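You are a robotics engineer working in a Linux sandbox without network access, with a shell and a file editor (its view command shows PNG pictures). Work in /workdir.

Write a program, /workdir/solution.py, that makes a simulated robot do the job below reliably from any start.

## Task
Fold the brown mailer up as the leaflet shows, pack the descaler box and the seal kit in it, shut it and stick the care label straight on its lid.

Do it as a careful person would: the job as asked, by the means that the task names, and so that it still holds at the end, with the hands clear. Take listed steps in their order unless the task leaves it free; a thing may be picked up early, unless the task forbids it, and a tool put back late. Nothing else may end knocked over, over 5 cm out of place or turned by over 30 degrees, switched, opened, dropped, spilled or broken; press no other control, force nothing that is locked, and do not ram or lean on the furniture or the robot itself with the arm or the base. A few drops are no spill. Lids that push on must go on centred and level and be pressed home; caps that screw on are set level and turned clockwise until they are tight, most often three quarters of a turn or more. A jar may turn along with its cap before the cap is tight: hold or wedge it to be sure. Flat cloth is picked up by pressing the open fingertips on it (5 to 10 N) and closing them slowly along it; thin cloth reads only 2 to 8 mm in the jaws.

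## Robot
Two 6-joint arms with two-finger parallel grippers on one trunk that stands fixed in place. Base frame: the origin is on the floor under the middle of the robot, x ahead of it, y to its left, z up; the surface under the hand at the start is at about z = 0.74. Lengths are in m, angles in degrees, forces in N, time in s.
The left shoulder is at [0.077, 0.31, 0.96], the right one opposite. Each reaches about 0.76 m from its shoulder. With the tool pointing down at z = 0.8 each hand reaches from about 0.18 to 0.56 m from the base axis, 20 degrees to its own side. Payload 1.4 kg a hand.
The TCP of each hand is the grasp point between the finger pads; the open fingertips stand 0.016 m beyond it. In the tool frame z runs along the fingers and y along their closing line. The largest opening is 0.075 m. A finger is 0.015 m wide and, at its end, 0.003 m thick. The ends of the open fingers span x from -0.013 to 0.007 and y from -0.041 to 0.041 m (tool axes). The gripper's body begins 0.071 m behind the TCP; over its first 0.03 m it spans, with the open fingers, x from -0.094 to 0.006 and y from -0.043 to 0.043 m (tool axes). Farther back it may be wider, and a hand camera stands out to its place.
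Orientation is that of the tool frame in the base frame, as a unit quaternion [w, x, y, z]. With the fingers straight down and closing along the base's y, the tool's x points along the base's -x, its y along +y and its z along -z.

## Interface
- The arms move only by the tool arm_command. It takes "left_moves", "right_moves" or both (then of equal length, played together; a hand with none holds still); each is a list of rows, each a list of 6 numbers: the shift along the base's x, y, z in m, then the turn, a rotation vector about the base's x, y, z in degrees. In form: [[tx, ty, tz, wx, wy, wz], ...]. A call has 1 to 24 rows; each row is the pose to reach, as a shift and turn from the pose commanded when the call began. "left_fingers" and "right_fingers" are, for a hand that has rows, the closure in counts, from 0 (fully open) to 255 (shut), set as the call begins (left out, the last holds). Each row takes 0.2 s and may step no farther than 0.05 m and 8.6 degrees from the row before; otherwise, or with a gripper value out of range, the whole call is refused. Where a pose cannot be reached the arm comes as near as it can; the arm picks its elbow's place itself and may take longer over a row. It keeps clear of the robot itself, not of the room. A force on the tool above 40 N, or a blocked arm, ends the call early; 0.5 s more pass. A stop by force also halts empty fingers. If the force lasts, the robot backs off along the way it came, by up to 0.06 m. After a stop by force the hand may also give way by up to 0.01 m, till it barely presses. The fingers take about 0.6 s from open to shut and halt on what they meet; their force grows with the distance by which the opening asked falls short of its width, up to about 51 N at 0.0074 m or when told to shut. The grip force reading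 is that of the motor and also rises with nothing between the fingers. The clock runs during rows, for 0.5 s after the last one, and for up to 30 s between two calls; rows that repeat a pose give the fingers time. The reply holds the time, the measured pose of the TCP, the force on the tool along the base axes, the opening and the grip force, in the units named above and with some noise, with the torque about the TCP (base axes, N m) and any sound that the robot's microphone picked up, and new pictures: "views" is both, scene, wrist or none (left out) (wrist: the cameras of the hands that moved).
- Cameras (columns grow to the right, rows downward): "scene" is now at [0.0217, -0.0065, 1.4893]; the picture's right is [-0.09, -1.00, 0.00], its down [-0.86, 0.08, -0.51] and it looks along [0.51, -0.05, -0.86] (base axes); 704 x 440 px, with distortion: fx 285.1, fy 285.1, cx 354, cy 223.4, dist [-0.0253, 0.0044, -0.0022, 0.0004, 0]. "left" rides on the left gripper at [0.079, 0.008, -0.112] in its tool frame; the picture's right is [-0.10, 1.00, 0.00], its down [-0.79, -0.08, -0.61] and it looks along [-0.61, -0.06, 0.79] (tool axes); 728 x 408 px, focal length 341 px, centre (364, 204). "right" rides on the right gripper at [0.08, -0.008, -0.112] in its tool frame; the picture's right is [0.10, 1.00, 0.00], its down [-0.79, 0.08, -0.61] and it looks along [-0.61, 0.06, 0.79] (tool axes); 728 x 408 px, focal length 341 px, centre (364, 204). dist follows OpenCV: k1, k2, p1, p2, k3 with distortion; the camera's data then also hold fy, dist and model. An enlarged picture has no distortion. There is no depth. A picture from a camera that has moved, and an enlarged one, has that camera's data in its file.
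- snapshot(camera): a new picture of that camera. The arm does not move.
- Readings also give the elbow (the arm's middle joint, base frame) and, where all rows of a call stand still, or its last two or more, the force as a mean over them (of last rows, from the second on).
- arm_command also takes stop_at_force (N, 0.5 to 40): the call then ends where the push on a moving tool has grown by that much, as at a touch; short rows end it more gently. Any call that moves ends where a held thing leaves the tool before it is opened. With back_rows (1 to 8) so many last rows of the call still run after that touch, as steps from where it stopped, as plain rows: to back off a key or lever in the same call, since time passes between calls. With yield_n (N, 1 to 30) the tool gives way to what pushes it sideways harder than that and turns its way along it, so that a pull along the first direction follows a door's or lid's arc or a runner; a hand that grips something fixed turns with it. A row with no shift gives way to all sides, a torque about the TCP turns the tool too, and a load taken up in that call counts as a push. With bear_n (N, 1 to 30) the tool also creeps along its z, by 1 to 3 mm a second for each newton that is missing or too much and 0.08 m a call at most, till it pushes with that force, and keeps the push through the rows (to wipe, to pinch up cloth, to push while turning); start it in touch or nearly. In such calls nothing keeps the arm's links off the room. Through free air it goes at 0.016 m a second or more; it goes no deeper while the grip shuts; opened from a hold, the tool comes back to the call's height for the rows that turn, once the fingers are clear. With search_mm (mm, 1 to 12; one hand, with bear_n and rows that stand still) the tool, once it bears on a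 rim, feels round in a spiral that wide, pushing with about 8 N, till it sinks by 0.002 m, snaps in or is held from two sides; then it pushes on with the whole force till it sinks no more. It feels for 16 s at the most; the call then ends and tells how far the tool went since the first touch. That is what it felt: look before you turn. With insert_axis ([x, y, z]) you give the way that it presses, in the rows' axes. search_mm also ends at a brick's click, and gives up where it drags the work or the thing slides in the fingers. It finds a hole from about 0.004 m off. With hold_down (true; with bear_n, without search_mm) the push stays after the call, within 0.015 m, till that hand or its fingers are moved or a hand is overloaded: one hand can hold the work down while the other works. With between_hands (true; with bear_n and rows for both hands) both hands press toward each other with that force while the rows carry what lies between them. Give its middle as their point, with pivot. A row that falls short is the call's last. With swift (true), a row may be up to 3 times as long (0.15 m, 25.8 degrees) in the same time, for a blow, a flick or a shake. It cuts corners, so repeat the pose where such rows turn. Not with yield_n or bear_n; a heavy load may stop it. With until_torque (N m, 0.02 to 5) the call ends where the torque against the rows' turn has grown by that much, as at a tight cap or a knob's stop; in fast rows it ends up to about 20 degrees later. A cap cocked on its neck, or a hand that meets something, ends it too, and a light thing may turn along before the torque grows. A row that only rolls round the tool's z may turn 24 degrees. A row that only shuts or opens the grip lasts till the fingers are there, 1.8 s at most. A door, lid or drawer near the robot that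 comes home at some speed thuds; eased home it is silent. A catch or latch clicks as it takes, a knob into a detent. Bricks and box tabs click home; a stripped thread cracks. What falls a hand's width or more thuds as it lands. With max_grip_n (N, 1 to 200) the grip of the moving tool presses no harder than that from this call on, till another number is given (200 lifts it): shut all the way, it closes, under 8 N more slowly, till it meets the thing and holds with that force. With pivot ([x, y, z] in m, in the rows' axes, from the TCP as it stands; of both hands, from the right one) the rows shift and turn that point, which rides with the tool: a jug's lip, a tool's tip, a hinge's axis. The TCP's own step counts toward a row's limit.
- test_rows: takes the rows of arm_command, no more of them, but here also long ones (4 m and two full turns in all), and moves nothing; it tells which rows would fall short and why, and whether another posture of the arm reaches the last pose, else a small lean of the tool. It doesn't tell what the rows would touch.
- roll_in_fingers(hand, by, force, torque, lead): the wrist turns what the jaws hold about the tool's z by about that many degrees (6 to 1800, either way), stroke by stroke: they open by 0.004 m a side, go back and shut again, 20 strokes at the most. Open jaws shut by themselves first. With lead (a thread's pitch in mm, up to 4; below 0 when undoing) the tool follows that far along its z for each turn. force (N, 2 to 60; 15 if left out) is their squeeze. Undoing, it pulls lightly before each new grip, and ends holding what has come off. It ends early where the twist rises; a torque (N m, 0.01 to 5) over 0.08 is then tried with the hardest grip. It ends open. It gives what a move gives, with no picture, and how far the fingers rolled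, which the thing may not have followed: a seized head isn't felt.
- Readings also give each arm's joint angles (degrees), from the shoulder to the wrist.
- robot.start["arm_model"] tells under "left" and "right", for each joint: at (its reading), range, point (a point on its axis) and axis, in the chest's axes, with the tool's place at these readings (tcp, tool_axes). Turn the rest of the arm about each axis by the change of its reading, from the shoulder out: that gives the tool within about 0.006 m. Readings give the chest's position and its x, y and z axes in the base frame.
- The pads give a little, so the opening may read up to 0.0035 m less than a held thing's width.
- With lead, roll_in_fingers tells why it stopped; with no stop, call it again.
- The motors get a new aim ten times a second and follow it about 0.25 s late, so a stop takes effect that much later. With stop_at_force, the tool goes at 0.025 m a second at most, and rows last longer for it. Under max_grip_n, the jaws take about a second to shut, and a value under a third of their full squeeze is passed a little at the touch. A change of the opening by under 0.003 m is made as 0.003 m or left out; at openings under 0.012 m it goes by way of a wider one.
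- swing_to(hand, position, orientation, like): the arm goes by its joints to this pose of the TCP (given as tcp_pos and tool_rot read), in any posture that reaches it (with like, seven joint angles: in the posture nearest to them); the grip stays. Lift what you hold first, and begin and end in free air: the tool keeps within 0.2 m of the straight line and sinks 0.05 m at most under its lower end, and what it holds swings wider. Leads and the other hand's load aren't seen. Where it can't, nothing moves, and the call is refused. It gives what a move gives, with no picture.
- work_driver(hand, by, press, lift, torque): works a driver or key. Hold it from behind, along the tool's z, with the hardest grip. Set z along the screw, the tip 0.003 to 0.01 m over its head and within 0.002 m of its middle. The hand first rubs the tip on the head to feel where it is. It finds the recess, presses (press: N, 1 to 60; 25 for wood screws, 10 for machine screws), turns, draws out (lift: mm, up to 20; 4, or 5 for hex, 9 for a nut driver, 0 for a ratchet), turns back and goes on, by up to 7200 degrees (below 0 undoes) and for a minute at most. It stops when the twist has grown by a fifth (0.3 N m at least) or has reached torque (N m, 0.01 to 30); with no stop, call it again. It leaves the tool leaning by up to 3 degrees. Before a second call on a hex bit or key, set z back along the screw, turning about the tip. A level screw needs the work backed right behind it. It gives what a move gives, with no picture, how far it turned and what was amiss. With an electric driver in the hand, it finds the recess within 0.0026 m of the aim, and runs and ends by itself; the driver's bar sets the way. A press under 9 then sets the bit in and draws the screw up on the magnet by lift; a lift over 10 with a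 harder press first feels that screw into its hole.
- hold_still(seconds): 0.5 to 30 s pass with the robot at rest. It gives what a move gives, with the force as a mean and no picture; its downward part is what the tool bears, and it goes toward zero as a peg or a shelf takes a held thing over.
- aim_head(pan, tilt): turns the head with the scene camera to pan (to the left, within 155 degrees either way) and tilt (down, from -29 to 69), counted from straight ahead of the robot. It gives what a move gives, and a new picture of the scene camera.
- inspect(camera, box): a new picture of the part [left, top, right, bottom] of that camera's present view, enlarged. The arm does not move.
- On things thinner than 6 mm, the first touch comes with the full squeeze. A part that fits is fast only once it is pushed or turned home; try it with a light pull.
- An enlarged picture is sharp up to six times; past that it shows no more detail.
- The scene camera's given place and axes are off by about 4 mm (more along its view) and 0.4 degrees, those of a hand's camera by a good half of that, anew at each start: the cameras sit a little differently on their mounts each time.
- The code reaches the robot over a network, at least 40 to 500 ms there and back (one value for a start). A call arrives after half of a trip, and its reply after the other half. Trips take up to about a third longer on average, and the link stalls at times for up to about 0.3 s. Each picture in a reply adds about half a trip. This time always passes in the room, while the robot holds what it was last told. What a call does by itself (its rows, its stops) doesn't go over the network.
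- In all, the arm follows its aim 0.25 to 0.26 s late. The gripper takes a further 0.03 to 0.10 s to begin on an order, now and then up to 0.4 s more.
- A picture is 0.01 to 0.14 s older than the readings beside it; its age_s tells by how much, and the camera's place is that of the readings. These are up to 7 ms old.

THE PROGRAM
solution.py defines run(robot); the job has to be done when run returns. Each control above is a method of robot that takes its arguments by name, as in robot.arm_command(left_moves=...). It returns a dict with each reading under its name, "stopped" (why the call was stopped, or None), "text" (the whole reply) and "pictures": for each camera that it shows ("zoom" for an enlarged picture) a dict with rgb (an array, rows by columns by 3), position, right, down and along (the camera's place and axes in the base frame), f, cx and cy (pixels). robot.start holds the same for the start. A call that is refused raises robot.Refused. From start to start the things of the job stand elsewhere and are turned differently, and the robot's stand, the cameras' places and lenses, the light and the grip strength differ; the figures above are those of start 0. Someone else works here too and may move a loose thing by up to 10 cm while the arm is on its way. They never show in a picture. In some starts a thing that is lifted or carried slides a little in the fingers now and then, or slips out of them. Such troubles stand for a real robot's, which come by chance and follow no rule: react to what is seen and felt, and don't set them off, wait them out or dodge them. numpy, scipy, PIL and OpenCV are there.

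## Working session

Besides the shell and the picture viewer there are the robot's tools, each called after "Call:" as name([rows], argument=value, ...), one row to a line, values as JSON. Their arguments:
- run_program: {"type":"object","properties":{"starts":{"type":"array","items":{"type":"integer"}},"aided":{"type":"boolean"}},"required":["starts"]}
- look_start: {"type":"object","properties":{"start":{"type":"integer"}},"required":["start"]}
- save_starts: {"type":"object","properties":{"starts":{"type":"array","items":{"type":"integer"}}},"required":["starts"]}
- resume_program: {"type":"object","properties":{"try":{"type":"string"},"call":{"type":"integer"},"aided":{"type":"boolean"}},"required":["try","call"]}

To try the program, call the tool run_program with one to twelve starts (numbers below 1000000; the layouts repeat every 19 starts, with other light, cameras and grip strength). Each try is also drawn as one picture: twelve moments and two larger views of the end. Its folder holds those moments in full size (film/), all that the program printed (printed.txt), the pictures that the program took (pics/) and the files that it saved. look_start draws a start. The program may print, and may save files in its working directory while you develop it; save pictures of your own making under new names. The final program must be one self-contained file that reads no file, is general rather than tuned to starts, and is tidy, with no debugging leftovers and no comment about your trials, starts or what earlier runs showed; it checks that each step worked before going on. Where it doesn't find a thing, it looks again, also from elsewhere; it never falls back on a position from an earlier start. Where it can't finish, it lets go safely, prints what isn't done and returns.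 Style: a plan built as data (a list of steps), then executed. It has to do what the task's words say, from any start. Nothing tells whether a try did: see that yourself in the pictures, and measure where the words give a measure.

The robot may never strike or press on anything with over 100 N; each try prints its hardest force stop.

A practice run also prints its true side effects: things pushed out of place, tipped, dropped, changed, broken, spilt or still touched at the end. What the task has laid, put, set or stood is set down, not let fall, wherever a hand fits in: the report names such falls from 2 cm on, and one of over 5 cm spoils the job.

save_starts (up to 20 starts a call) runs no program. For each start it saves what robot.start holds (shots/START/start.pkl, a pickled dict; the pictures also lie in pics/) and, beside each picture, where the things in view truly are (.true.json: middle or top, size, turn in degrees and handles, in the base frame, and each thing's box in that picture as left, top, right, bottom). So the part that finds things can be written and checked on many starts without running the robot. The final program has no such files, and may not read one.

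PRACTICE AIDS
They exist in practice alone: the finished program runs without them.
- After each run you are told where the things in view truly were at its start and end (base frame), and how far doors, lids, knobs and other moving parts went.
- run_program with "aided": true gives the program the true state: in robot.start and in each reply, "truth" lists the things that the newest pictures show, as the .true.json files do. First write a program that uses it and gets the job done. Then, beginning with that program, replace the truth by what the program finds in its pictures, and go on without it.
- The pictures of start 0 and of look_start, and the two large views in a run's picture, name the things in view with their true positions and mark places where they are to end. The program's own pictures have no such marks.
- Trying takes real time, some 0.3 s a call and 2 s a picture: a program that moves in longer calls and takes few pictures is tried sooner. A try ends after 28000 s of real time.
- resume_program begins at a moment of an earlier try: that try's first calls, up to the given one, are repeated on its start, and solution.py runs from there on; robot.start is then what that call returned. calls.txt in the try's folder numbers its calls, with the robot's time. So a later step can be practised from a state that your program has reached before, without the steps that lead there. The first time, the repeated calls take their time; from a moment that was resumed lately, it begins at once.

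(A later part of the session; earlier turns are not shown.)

```bash
cd /workdir; ls; wc -l src/*.py; cat mk.sh; cat src/g_job.py
```

```text
__pycache__
b.sh
exp
last.sh
lib
mk.sh
pe.sh
pe2.sh
pics
runs
scratch
shots
solution.py
src
start0
tools
   222 src/a_geometry.py
   158 src/b_arm.py
   228 src/c_motion.py
   318 src/d_vision.py
   484 src/e_moves.py
   242 src/f_room.py
   516 src/g_job.py
   128 src/z_dev.py
  2296 total
#!/bin/bash
# mk.sh [resume.pkl] [from] [until] [experiment.py]  -> development solution.py
cd /workdir; cat src/[a-y]_*.py src/z_dev.py > solution.py
python3 - "$1" "$2" "$3" >> solution.py <<'P'
import sys; print(f"RESUME, FROM, UNTIL, PAD = {sys.argv[1]!r}, {sys.argv[2]!r}, {sys.argv[3]!r}, {__import__("os").environ.get("PAD", 0)}")
P
[ -n "$4" ] && cat "$4" >> solution.py
python3 -c "exec(open('/workdir/solution.py').read())"
# ---------------------------------------------------------------- the job

TRIES = 3
PARKED = Way((470, 270, 190), aim())
TABLE_AREA = grid([190, 780], [-560, 560], [0])
HEAD_AIMS = (0, 60), (-15, 55), (15, 55), (0, 68)
PINKNESS = {"descaler box": -1, "seal kit": 1}
# Postures from which a hand camera looks at the blank: yaw, tilt, lean and the camera's height.
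VIEWS = ((0, 15, -10, 240), (60, 35, 5, 220), (20, 0, -25, 200), (100, 10, -25, 210), (-30, 30, 0, 210),
         (130, 25, 10, 220), (80, -15, 0, 210), (30, -10, 15, 220), (0, 40, -20, 190), (90, 35, -15, 200),
         (-40, 15, -20, 200), (45, 20, -30, 200))


Holder = namedtuple("Holder", "side hold frame")
Grasp = namedtuple("Grasp", "frame bottom lean")


class Job:
    def __init__(self, robot):
        self.rig = Rig(robot)
        self.head = self.scene = self.table = self.room = self.board = self.frame = self.holder = self.stages = self.placed = None
        self.scene_error, self.angles, self.locked = np.zeros(6), {}, set()

    def attempt(self, step):
        """Does a step, and after trouble begins it afresh."""
        for failures in range(TRIES):
            try:
                if failures:
                    self.begin_afresh()
                return step.action(self, *step.arguments)
            except Trouble as trouble:
                if failures == TRIES - 1:
                    raise
                print(f"Trying again to {step.task}, as {trouble}.")

    def begin_afresh(self):
        self.back_off()
        if self.angles:
            self.look()
            self.slide(self.stages)
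            self.take_places()
        else:
            self.survey()

    def back_off(self):
        """The working hands let go and draw back along their fingers, then a holding hand rises, and both are parked."""
        for side in HAND:
            tcp, tool, _ = self.rig.state(side, AHEAD)
            here, back = (Way(*for_hand(Way(tcp + tool @ (FINGERTIP - distance * Z), tool), side)[:2]) for distance in (0, 60))
            if here.at[2] < 190 and not (self.holder and self.holder.side == side):
                with suppress(Trouble):
                    self.rig.play([move(side, [here], min(self.rig.opening(side) + 22, OPEN), wait=2, grip=200)], AHEAD)
                    self.rig.play([move(side, [back], step=10)], AHEAD)
        self.holder = None
        self.park()

    # Looking

    def zoom(self, points):
        pixels, size = self.scene.project(points), self.scene.rgb.shape[1::-1]
        box = np.clip([pixels.min(0) - 6, pixels.max(0) + 6], 0, size).astype(int).ravel().tolist()
        return View.of(self.rig.call("inspect", camera="scene", box=box)["pictures"]["zoom"]).moved(self.scene_error)

    def close_up(self, frame, *angle_sets):
        corners = np.vstack([face for angles in angle_sets for face in mailer_faces(frame, angles)])
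        return self.zoom(np.vstack([corners + shift for shift in grid([-15, 15], [-15, 15], [0])]))

    def park(self, *sides):
        for side in sides or HAND:
            tcp, tool, _ = self.rig.state(side, AHEAD)
            if tcp[2] < 125:
                with suppress(OutOfReach):
                    self.rig.play([move(side, [(tcp + tool @ FINGERTIP)[2], 110])], AHEAD)
            self.rig.travel(side, PARKED, AHEAD)

    def in_the_way(self):
        """Balls that stand for what may hide the card: the arms, and the label once the lid is shut."""
        balls = [ball for side in HAND for ball in self.rig.arms[side].balls(self.rig.read_joints(side))]
        return balls + [(self.frame.out(LABEL_ON_LID + u * X), 34) for u in (-24, 0, 24) if self.angles.get("lid", 0) > 80]

    def look(self, aims=()):
        """Measures where the mailer lies and how the creases stand that were meant to move; seeks it if it has been moved."""
        expected = {**self.angles, **{name: aims[name].usual for name in aims}}
        for _ in range(4):
            before, view = self.frame, self.close_up(self.frame, self.angles, expected)
            setting = self.table, self.room.on_table, self.in_the_way(), before
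            self.frame, angles, fill = find_mailer(view, *setting, expected, list(aims), self.locked)
            if fill < .2:
                self.frame = find_moved_mailer(self.zoom(TABLE_AREA), *setting, self.angles)
            elif self.frame.gap_to(before) < 15:
                self.angles = angles
                return
        raise Trouble("the mailer is not to be seen")

    def aim_head(self, pan, tilt):
        if self.head != (pan, tilt):
            self.head = pan, tilt
            self.scene = View.of(self.rig.call("aim_head", pan=pan, tilt=tilt)["pictures"]["scene"])
            self.table = table_hue(self.scene)

    def survey(self):
        """Finds the blank and everything that stands about it."""
        self.park()
        for head in HEAD_AIMS:
            self.aim_head(*head)
            wide = self.zoom(TABLE_AREA)
            blank = find_blank(wide, self.table)
            if blank.share > .45:
                break
        else:
            raise Trouble("the blank is not to be seen")
        self.frame = blank.frame
        self.map_room(wide)
        self.look()

    def map_room(self, view):
        found = [find_goods_on_table(view, self.table, pinkness) for pinkness in PINKNESS.values()]
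        goods, label = [each.frame for each in found if each.share > .42], find_label(view, self.table)
        self.room = Room(view, self.table, mailer_faces(self.frame, self.angles), goods, label.frame if label.share > .6 else None)

    def seek(self, what, find, least_share):
        """Looks over the table for a thing, and again with the head turned where it is not found."""
        home = self.head
        for head in (home, *HEAD_AIMS):
            self.aim_head(*head)
            found = find(self.zoom(TABLE_AREA))
            if found.share > least_share:
                self.aim_head(*home)
                return found.frame
            self.park()
        raise Trouble(f"the {what} is not to be seen")

    def seek_goods(self, name):
        return self.seek(name, lambda view: find_goods_on_table(view, self.table, PINKNESS[name]), .42)

    def hand_view(self, side):
        return self.rig.arms[side].true_view(self.rig.hand_view(side), self.rig.read_joints(side))

    def true_up_scene_camera(self):
        """The blank's known shape tells how the scene camera is tilted."""
        view = self.close_up(self.frame, {})
        fit = fit_rim(lit_warmth(view), .06, lambda values: (view.moved(values[3:]), mailer_faces(Frame(*values[:3]), {})),
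                      np.r_[self.frame.pose, np.zeros(6)], vec(50, 50, 10, 3, 3, 4, .3, .3, .3), (4, 3))
        self.scene_error = fit.values[3:]
        self.survey()

    def calibrate(self, count):
        """Each hand looks at the blank from several sides and touches it, which shows where the hand truly is."""
        for side in HAND:
            arm = self.rig.arms[side]
            for _ in range(3):
                before, learnt = self.frame, (arm.errors, arm.sightings, arm.touches)
                seen = self.sight_blank(side, count)
                if seen >= count / 2:
                    self.touch_blank(side)
                self.park(side)
                self.look()
                if self.frame.gap_to(before) < 2 and seen >= count / 2:
                    break
                arm.errors, arm.sightings, arm.touches = learnt
                self.survey()
            else:
                raise Trouble(f"the {HAND[side]} hand camera does not show the blank")

    def sight_blank(self, side, count):
        arm, seen = self.rig.arms[side], 0
        middle = AHEAD.into(self.frame.out(BLANK_MIDDLE)) * (side, 1, 1)
        for *posture, height in VIEWS:
            tool = aim(*posture)
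            sight_line = tool @ (-.35, 0, .94)
            tip = middle + sight_line * height / sight_line[2] - tool @ (80, 0, -128)
            ways = [Way(tip + shift, tool) for shift in ((0, 0, 0), (30, -25, 0), (60, -50, 0), (0, 30, 0))]
            ways = [way for way in ways if self.room.hand_margins(arm, poses_of([move(side, [way])], side), AHEAD).min() > 8]
            if ways and seen < count:
                self.rig.travel(side, ways[0], AHEAD)
                seen += arm.sight(self.rig.hand_view(side), self.rig.read_joints(side), mailer_faces(self.frame, {}))
        return seen

    def touch_blank(self, side):
        pin = self.room.best_pin(self.rig.arms, side, self.frame, 7)
        self.rig.go_and_play(pin[:2], AHEAD)
        self.rig.arms[side].touch(self.rig.read_joints(side))
        self.rig.play(pin[2:], AHEAD)

    # Making room

    def shove_board(self, stages):
        """The board with the goods is pushed a little aside where it lies on the blank or crowds the work."""
        def shoved():
            board = board_under([self.seek_goods(name) for name in PINKNESS])
            self.board = self.board or board
            return not board or np.linalg.norm(board.origin - self.board.origin) > SHOVE / 2

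        arms = self.rig.arms
        if shoved() or not (edge := self.room.edge_to_shove(arms, self.board, self.frame, stages)):
            return
        for height in (2, 0):
            pin = self.room.best_pin(arms, RIGHT, self.frame, 15)
            self.rig.go_and_play(pin[:2], AHEAD)
            self.rig.go_and_play(self.room.best_shove(arms, edge, height)[1], edge)
            self.rig.play(pin[2:], AHEAD)
            self.survey()
            if shoved():
                return
        raise Trouble("the board does not give way")

    def slide(self, stages):
        """Slides the mailer to where the hands have room for the next of these stages."""
        self.stages = stages
        for _ in range(3):
            goal, least = self.room.work_place(self.rig.arms, stages, self.frame)

            def good_enough():
                return self.room.work_strain(self.rig.arms, stages, self.frame) < max(1.15 * least + .25, .8) or self.frame.gap_to(goal) < 5

            if good_enough() or self.rolled_walls() == 1:
                break
            self.release()
            for _ in range(10):
                before = self.frame
                self.slide_toward(goal, stages[0].rim)
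                if good_enough() or self.frame.gap_to(before) < 2:
                    break
            if self.angles:
                self.take_places()
            else:
                self.survey()
        self.placed = self.frame

    def slide_toward(self, goal, rim):
        if self.rolled_walls():
            self.rig.go_and_play(carrying(self.frame, goal, -30), self.frame)
            self.frame = goal
        else:
            path = self.room.slide_path(rim, self.frame, goal)
            path = path[:max(2, sum(self.frame.gap_to(frame) < 70 for frame in path))]
            self.rig.go_and_play(self.room.best_stroke(self.rig.arms, path, not self.angles), AHEAD)
            self.frame = path[-1]
        self.look()

    def take_places(self):
        for side in HAND:
            self.rig.travel(side, resting(), self.frame)

    # Folding

    def hold(self, side, hold):
        """Has one hand hold the mailer down, and sets it anew wherever the mailer has shifted."""
        for outward in (0, 1.5, -1):
            if self.frame.gap_to(self.placed) > 20:
                self.slide(self.stages)
            if (self.holder and self.holder[:2] == (side, hold) and self.frame.gap_to(self.holder.frame) < 4
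                    and self.rig.height_over_aim(side) > -hold.give):
                return
            self.release()
            self.rig.play(hold_down(side, hold._replace(at=hold.at + outward * X)), self.frame)
            self.holder = Holder(side, hold, self.frame)
            self.look()

    def lift_holder(self):
        self.rig.play(let_go(*self.holder[:2]), self.holder.frame)
        self.holder = None

    def release(self):
        if self.holder:
            self.lift_holder()
            self.look()

    def fold(self, side, script, hold, aims):
        """One hand works on the card while the other holds it, till its creases stand within their aims."""
        if script is pry_front and self.room.front_overhang(self.frame) > 0:
            script = lift_overhanging_front
        for _ in range(3):
            self.hold(-side, hold)
            self.rig.play(script(side), self.frame)
            self.look(aims)
            amiss = [name for name, aim in aims.items() if not aim.least <= self.angles[name] <= aim.most]
            if not amiss:
                return
        raise Trouble(f"the {amiss[0]} does not stay where it was folded")

    def roll(self, side):
        """Rolls a side wall over the ears until its tab is heard to click home."""
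        self.hold(-side, IN_TRAY)
        clicks = self.rig.clicks
        self.rig.play(roll_side_wall(side), self.frame)
        if self.rig.opening(side) < 4.2:
            self.rig.play(leave_side_wall(side), self.frame)
            raise Trouble("the jaws have not caught the double wall")
        for grip in (10, 15, 15, 22):
            self.rig.play(drag_side_wall(side, grip), self.frame)
            if self.rig.clicks > clicks:
                break
            self.release()
        self.rig.play(leave_side_wall(side), self.frame)
        if self.rig.clicks == clicks:
            raise Trouble("its tab does not click into the floor")
        self.locked.update(["front wall", "back wall"], (part(name, side) for name in SIDE_WALL))
        self.angles = {**self.angles, **dict.fromkeys(self.locked, 90)}
        self.look()

    def rolled_walls(self):
        return sum(part("outer wall", side) in self.locked for side in HAND)

    def shut(self, side):
        """Shuts the lid, and feels by the pressing finger that nothing holds it up."""
        self.hold(-side, ON_WALL_TOP)
        self.rig.play(shut_lid(side), self.frame)
        self.lift_holder()
        for push in (5, 16):
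            self.rig.play(press_lid(side, push), self.frame)
            if shut := self.rig.height_over_aim(side) < 4.5:
                break
        self.rig.play(leave_lid(side), self.frame)
        self.look({"lid": Aim(85, 90, 100), "tuck flap": Aim(72, 90, 200)})
        if not shut or self.angles["lid"] < 83 or self.angles["tuck flap"] < 72:
            raise Trouble("the lid does not stay shut")

    # Packing

    def lies_in_tray(self, name):
        """Where one of the goods lies in the tray, in the mailer's frame, if it does."""
        view = self.close_up(self.frame, self.angles)
        front_wall = dict(zip(PANELS, mailer_faces(self.frame, self.angles)))["front wall"]
        found = find_goods(view, self.table, PINKNESS[name], self.frame.origin + 2 * HALF_CARD * Z, 70,
                           hidden=cv2.dilate(cover(view, [front_wall]), np.ones((7, 7))))
        return self.frame.into(found.frame.origin) if found.share > .25 else None

    def pack(self, name, u):
        self.release()
        for _ in range(5):
            if self.frame.gap_to(self.placed) > 20:
                self.slide(self.stages)
            grasp = self.pick_up(name)
            if not grasp:
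                continue
            if grasp.lean > -20:
                # Only a leaning hand fits in before the lid, so the goods go first to where the hand can lean.
                self.rig.go_and_play(set_goods_down(LEFT, 0, grasp.lean), self.room.free_spot(self.rig.arms, self.frame, grasp.lean))
                continue
            try:
                self.rig.play(bring_goods(LEFT, u), self.frame)
                self.rig.play(put_goods(LEFT, u), self.frame)
            except Trouble:
                self.park(LEFT)
                self.rig.go_and_play(set_goods_down(LEFT, grasp.bottom, grasp.lean), grasp.frame)
                raise
            self.look()
            if self.lies_in_tray(name) is not None:
                return
        raise Trouble(f"the {name} could not be put into the tray")

    def pick_up(self, name):
        """Returns where and how the left hand took one of the goods, if it has got hold of it."""
        def awkwardness(frame, lean):
            return self.room.hand_strain(self.rig.arms, take_goods(LEFT, BOARD.height, lean), frame, True) + lean / 20

        self.park(LEFT)
        goods = self.seek_goods(name)
        frame, lean = min(((goods.shifted(0, 0, way), lean) for way in (90, -90) for lean in (-33, -27, -21, -8, 0, 8)),
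                          key=lambda choice: awkwardness(*choice))
        self.rig.go_and_play([move(LEFT, [over_goods(100, lean), over_goods(45, lean)], 66)], frame)
        found = find_goods(self.hand_view(LEFT), self.table, PINKNESS[name], frame.origin + BOARD.height * Z, 40, 6)
        if found.share < .4 or np.linalg.norm(found.frame.origin - frame.origin) > 25:
            return None
        frame = Frame(*found.frame.origin[:2], frame.yaw + wrap(found.frame.yaw + 90 - frame.yaw, 180))
        bottom = BOARD.height * (found.bottom > 2)
        self.rig.play(take_goods(LEFT, bottom, lean), frame)
        return self.rig.opening(LEFT) > 40 and Grasp(frame, bottom, lean)

    def square_goods(self):
        """Goods that lie close to a side wall would stop the lid's wing."""
        for name in PINKNESS:
            for _ in range(3):
                place = self.lies_in_tray(name)
                if place is None:
                    raise Trouble(f"the {name} is not in the tray")
                if abs(place[0]) < 35:
                    break
                self.rig.play(nudge_goods(LEFT if place[0] > 0 else RIGHT), self.frame)
                self.look()

    # Labelling

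    def stick_label(self):
        self.release()
        for _ in range(4):
            self.park()
            label = self.seek("care label", lambda view: find_label(view, self.table), .65)
            grip, place = self.room.label_grip_and_place(self.rig.arms, label, self.frame)
            if self.frame.gap_to(place) > 8:
                self.rig.go_and_play(carrying(self.frame, place), self.frame)
                self.frame = place
                self.park()
                self.look()
            if self.peel_label(grip, label):
                self.rig.go_and_play(grip.lay(LABEL_ON_LID), self.frame)
                self.park(RIGHT)
                if self.label_on_lid():
                    return
        raise Trouble("the label could not be taken off its feeder")

    def peel_label(self, grip, label):
        self.rig.go_and_play(grip.approach(FEEDER.height * Z), label)
        found = refind_label(self.hand_view(RIGHT), label, FEEDER.height, 5)
        if found.share < .45 or found.frame.gap_to(label) > 20:
            self.rig.play([move(RIGHT, [140])], label)
            return False
        self.rig.play(grip.peel(found.bottom * Z), found.frame)
        left = refind_label(self.hand_view(RIGHT), found.frame, found.bottom, 1)
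        return left.share < .5 or left.frame.gap_to(found.frame) > 10

    def label_on_lid(self):
        """How the label lies on the lid, in the mailer's frame, if it does."""
        self.look()
        found = refind_label(self.close_up(self.frame, self.angles), self.frame.shifted(*LABEL_ON_LID[:2]), LABEL_ON_LID[2], .1)
        return found.share > .4 and Frame(*self.frame.into(found.frame.origin)[:2], found.frame.yaw - self.frame.yaw)

    def press_label(self):
        label = self.label_on_lid()
        if label:
            self.rig.play(press_label(LEFT, label.origin + LABEL_ON_LID[2] * Z), self.frame)
            label = self.label_on_lid()
        if not label or abs(label.yaw) > 6 or (np.abs(label.origin[:2]) > (35, 22)).any():
            raise Trouble("the label does not lie straight on the lid")


SIDE_WALL = ("front ear", "back ear", "outer wall", "wall top", "inner wall")
Step = namedtuple("Step", "task action arguments moves", defaults=((), []))
Aim = namedtuple("Aim", "least usual most")


def folding(task, side, script, hold, aims):
    """A fold by one hand; aims give the least, the usual and the greatest angle for the creases that move."""
    aims = {name if name in PANELS else part(name, side): Aim(*aim) for name, aim in aims.items()}
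    return Step(task, Job.fold, (side, script, hold, aims), script(side) + hold_down(-side, hold))


def rolling(task, side):
    return Step(task, Job.roll, (side,), roll_side_wall(side) + hold_down(-side, IN_TRAY))


def packing(task, name, u):
    return Step(task, Job.pack, (name, u), put_goods(LEFT, u))


def stage(rim, steps):
    """What these steps take up on the table, and every pose that they take the hands through."""
    return Stage(rim, {side: poses_of([each for step in steps for each in step.moves], side) for side in HAND})


ANY = (-90, 0, 200)
RAISING = [
    folding("pry up the left side flap", LEFT, pry_side, ON_FLOOR, {"inner wall": (8, 14, 40)}),
    folding("pry up the right side flap", RIGHT, pry_side, ON_FLOOR, {"inner wall": (8, 14, 40)}),
    folding("pry up the front wall", RIGHT, pry_front, ON_FLOOR, {"front wall": (8, 16, 40)}),
    folding("pry up the right lid wing", RIGHT, pry_wing, ON_FLOOR, {"lid wing": (8, 14, 40)}),
    folding("raise the lid", RIGHT, raise_lid, BEFORE_LID, {"back wall": (10, 34, 60)}),
    folding("fold up the back wall", RIGHT, crease_back_wall, ON_OUTER_WALL,
            {"back wall": (65, 90, 110), "lid": ANY, "lid wing": (-90, 27, 90), "left back ear": (-90, -15, 90), "right back ear": (-90, -15, 90)}),
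    folding("straighten the right lid wing", RIGHT, straighten_wing, ON_OUTER_WALL, {"lid wing": (-25, -8, 8), "back wall": (50, 90, 110), "lid": ANY}),
]
WALLING = [
    folding("fold up the front wall", RIGHT, crease_front_wall, ON_OUTER_WALL, {"front wall": (70, 90, 110), "left front ear": (-90, -20, 90), "right front ear": (-90, -20, 90)}),
    folding("fold in the right back ear", RIGHT, fold_back_ear, ON_OUTER_WALL, {"back ear": (70, 95, 130), "back wall": (50, 78, 110)}),
    folding("fold in the right front ear", RIGHT, fold_front_ear, ON_OUTER_WALL, {"front ear": (70, 95, 130), "front wall": (50, 84, 110)}),
    folding("fold in the left back ear", LEFT, fold_back_ear, ON_OUTER_WALL, {"back ear": (70, 95, 130), "back wall": (50, 78, 110)}),
    folding("fold in the left front ear", LEFT, fold_front_ear, ON_OUTER_WALL, {"front ear": (70, 95, 130), "front wall": (50, 84, 110)}),
    folding("set the back wall upright", LEFT, right_back_wall, ON_OUTER_WALL, {"back wall": (50, 87, 110), "lid": ANY}),
    rolling("roll the left side wall", LEFT),
    rolling("roll the right side wall", RIGHT),
]
CLOSING = [
    packing("pack the descaler box", "descaler box", -28),
    packing("pack the seal kit", "seal kit", 28),
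    Step("square the goods in the tray", Job.square_goods),
    folding("turn the left lid wing forward", LEFT, start_wing, ON_WALL_TOP, {"lid wing": (22, 54, 125), "lid": ANY}),
    folding("fold in the left lid wing", LEFT, fold_wing, ON_WALL_TOP, {"lid wing": (80, 97, 125), "lid": ANY}),
    folding("turn the right lid wing forward", RIGHT, start_wing, ON_WALL_TOP, {"lid wing": (22, 54, 125), "lid": ANY}),
    folding("fold in the right lid wing", RIGHT, fold_wing, ON_WALL_TOP, {"lid wing": (80, 97, 125), "lid": ANY}),
    folding("crease the tuck flap", RIGHT, crease_tuck_flap, ON_WALL_TOP, {"tuck flap": (20, 44, 90), "lid": ANY}),
    Step("shut the lid", Job.shut, (RIGHT,), shut_lid(RIGHT) + press_lid(RIGHT, 0) + leave_lid(RIGHT) + hold_down(LEFT, ON_WALL_TOP)),
]
STAGES = [stage(BLANK_RIM, RAISING), stage(LID_UP_RIM, WALLING), stage(TRAY_RIM, CLOSING)]
PLAN = [
    Step("find the blank", Job.survey),
    Step("true up the scene camera", Job.true_up_scene_camera),
    Step("measure the arms roughly", Job.calibrate, (4,)),
    Step("clear the board out of the way", Job.shove_board, (STAGES[1:2],)),
    Step("slide the blank to where both hands reach it", Job.slide, (STAGES,)),
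    Step("measure the arms", Job.calibrate, (8,)),
    Step("bring the hands to the blank", Job.take_places),
    *RAISING,
    Step("make room for folding the walls", Job.slide, (STAGES[1:],)),
    *WALLING,
    Step("make room for packing and shutting", Job.slide, (STAGES[2:],)),
    *CLOSING,
    Step("stick the label on the lid", Job.stick_label),
    Step("press the label on", Job.press_label),
    Step("take the hands away", Job.park),
]


def run(robot):
    job = Job(robot)
    for number, step in enumerate(PLAN):
        try:
            job.attempt(step)
        except (Trouble, ValueError, cv2.error) as trouble:
            with suppress(Trouble):
                job.back_off()
            print(f"Stopped, as {trouble}. Not done: {'; '.join(step.task for step in PLAN[number:])}.")
            return
    print("The mailer is folded, packed, shut and labelled.")
```

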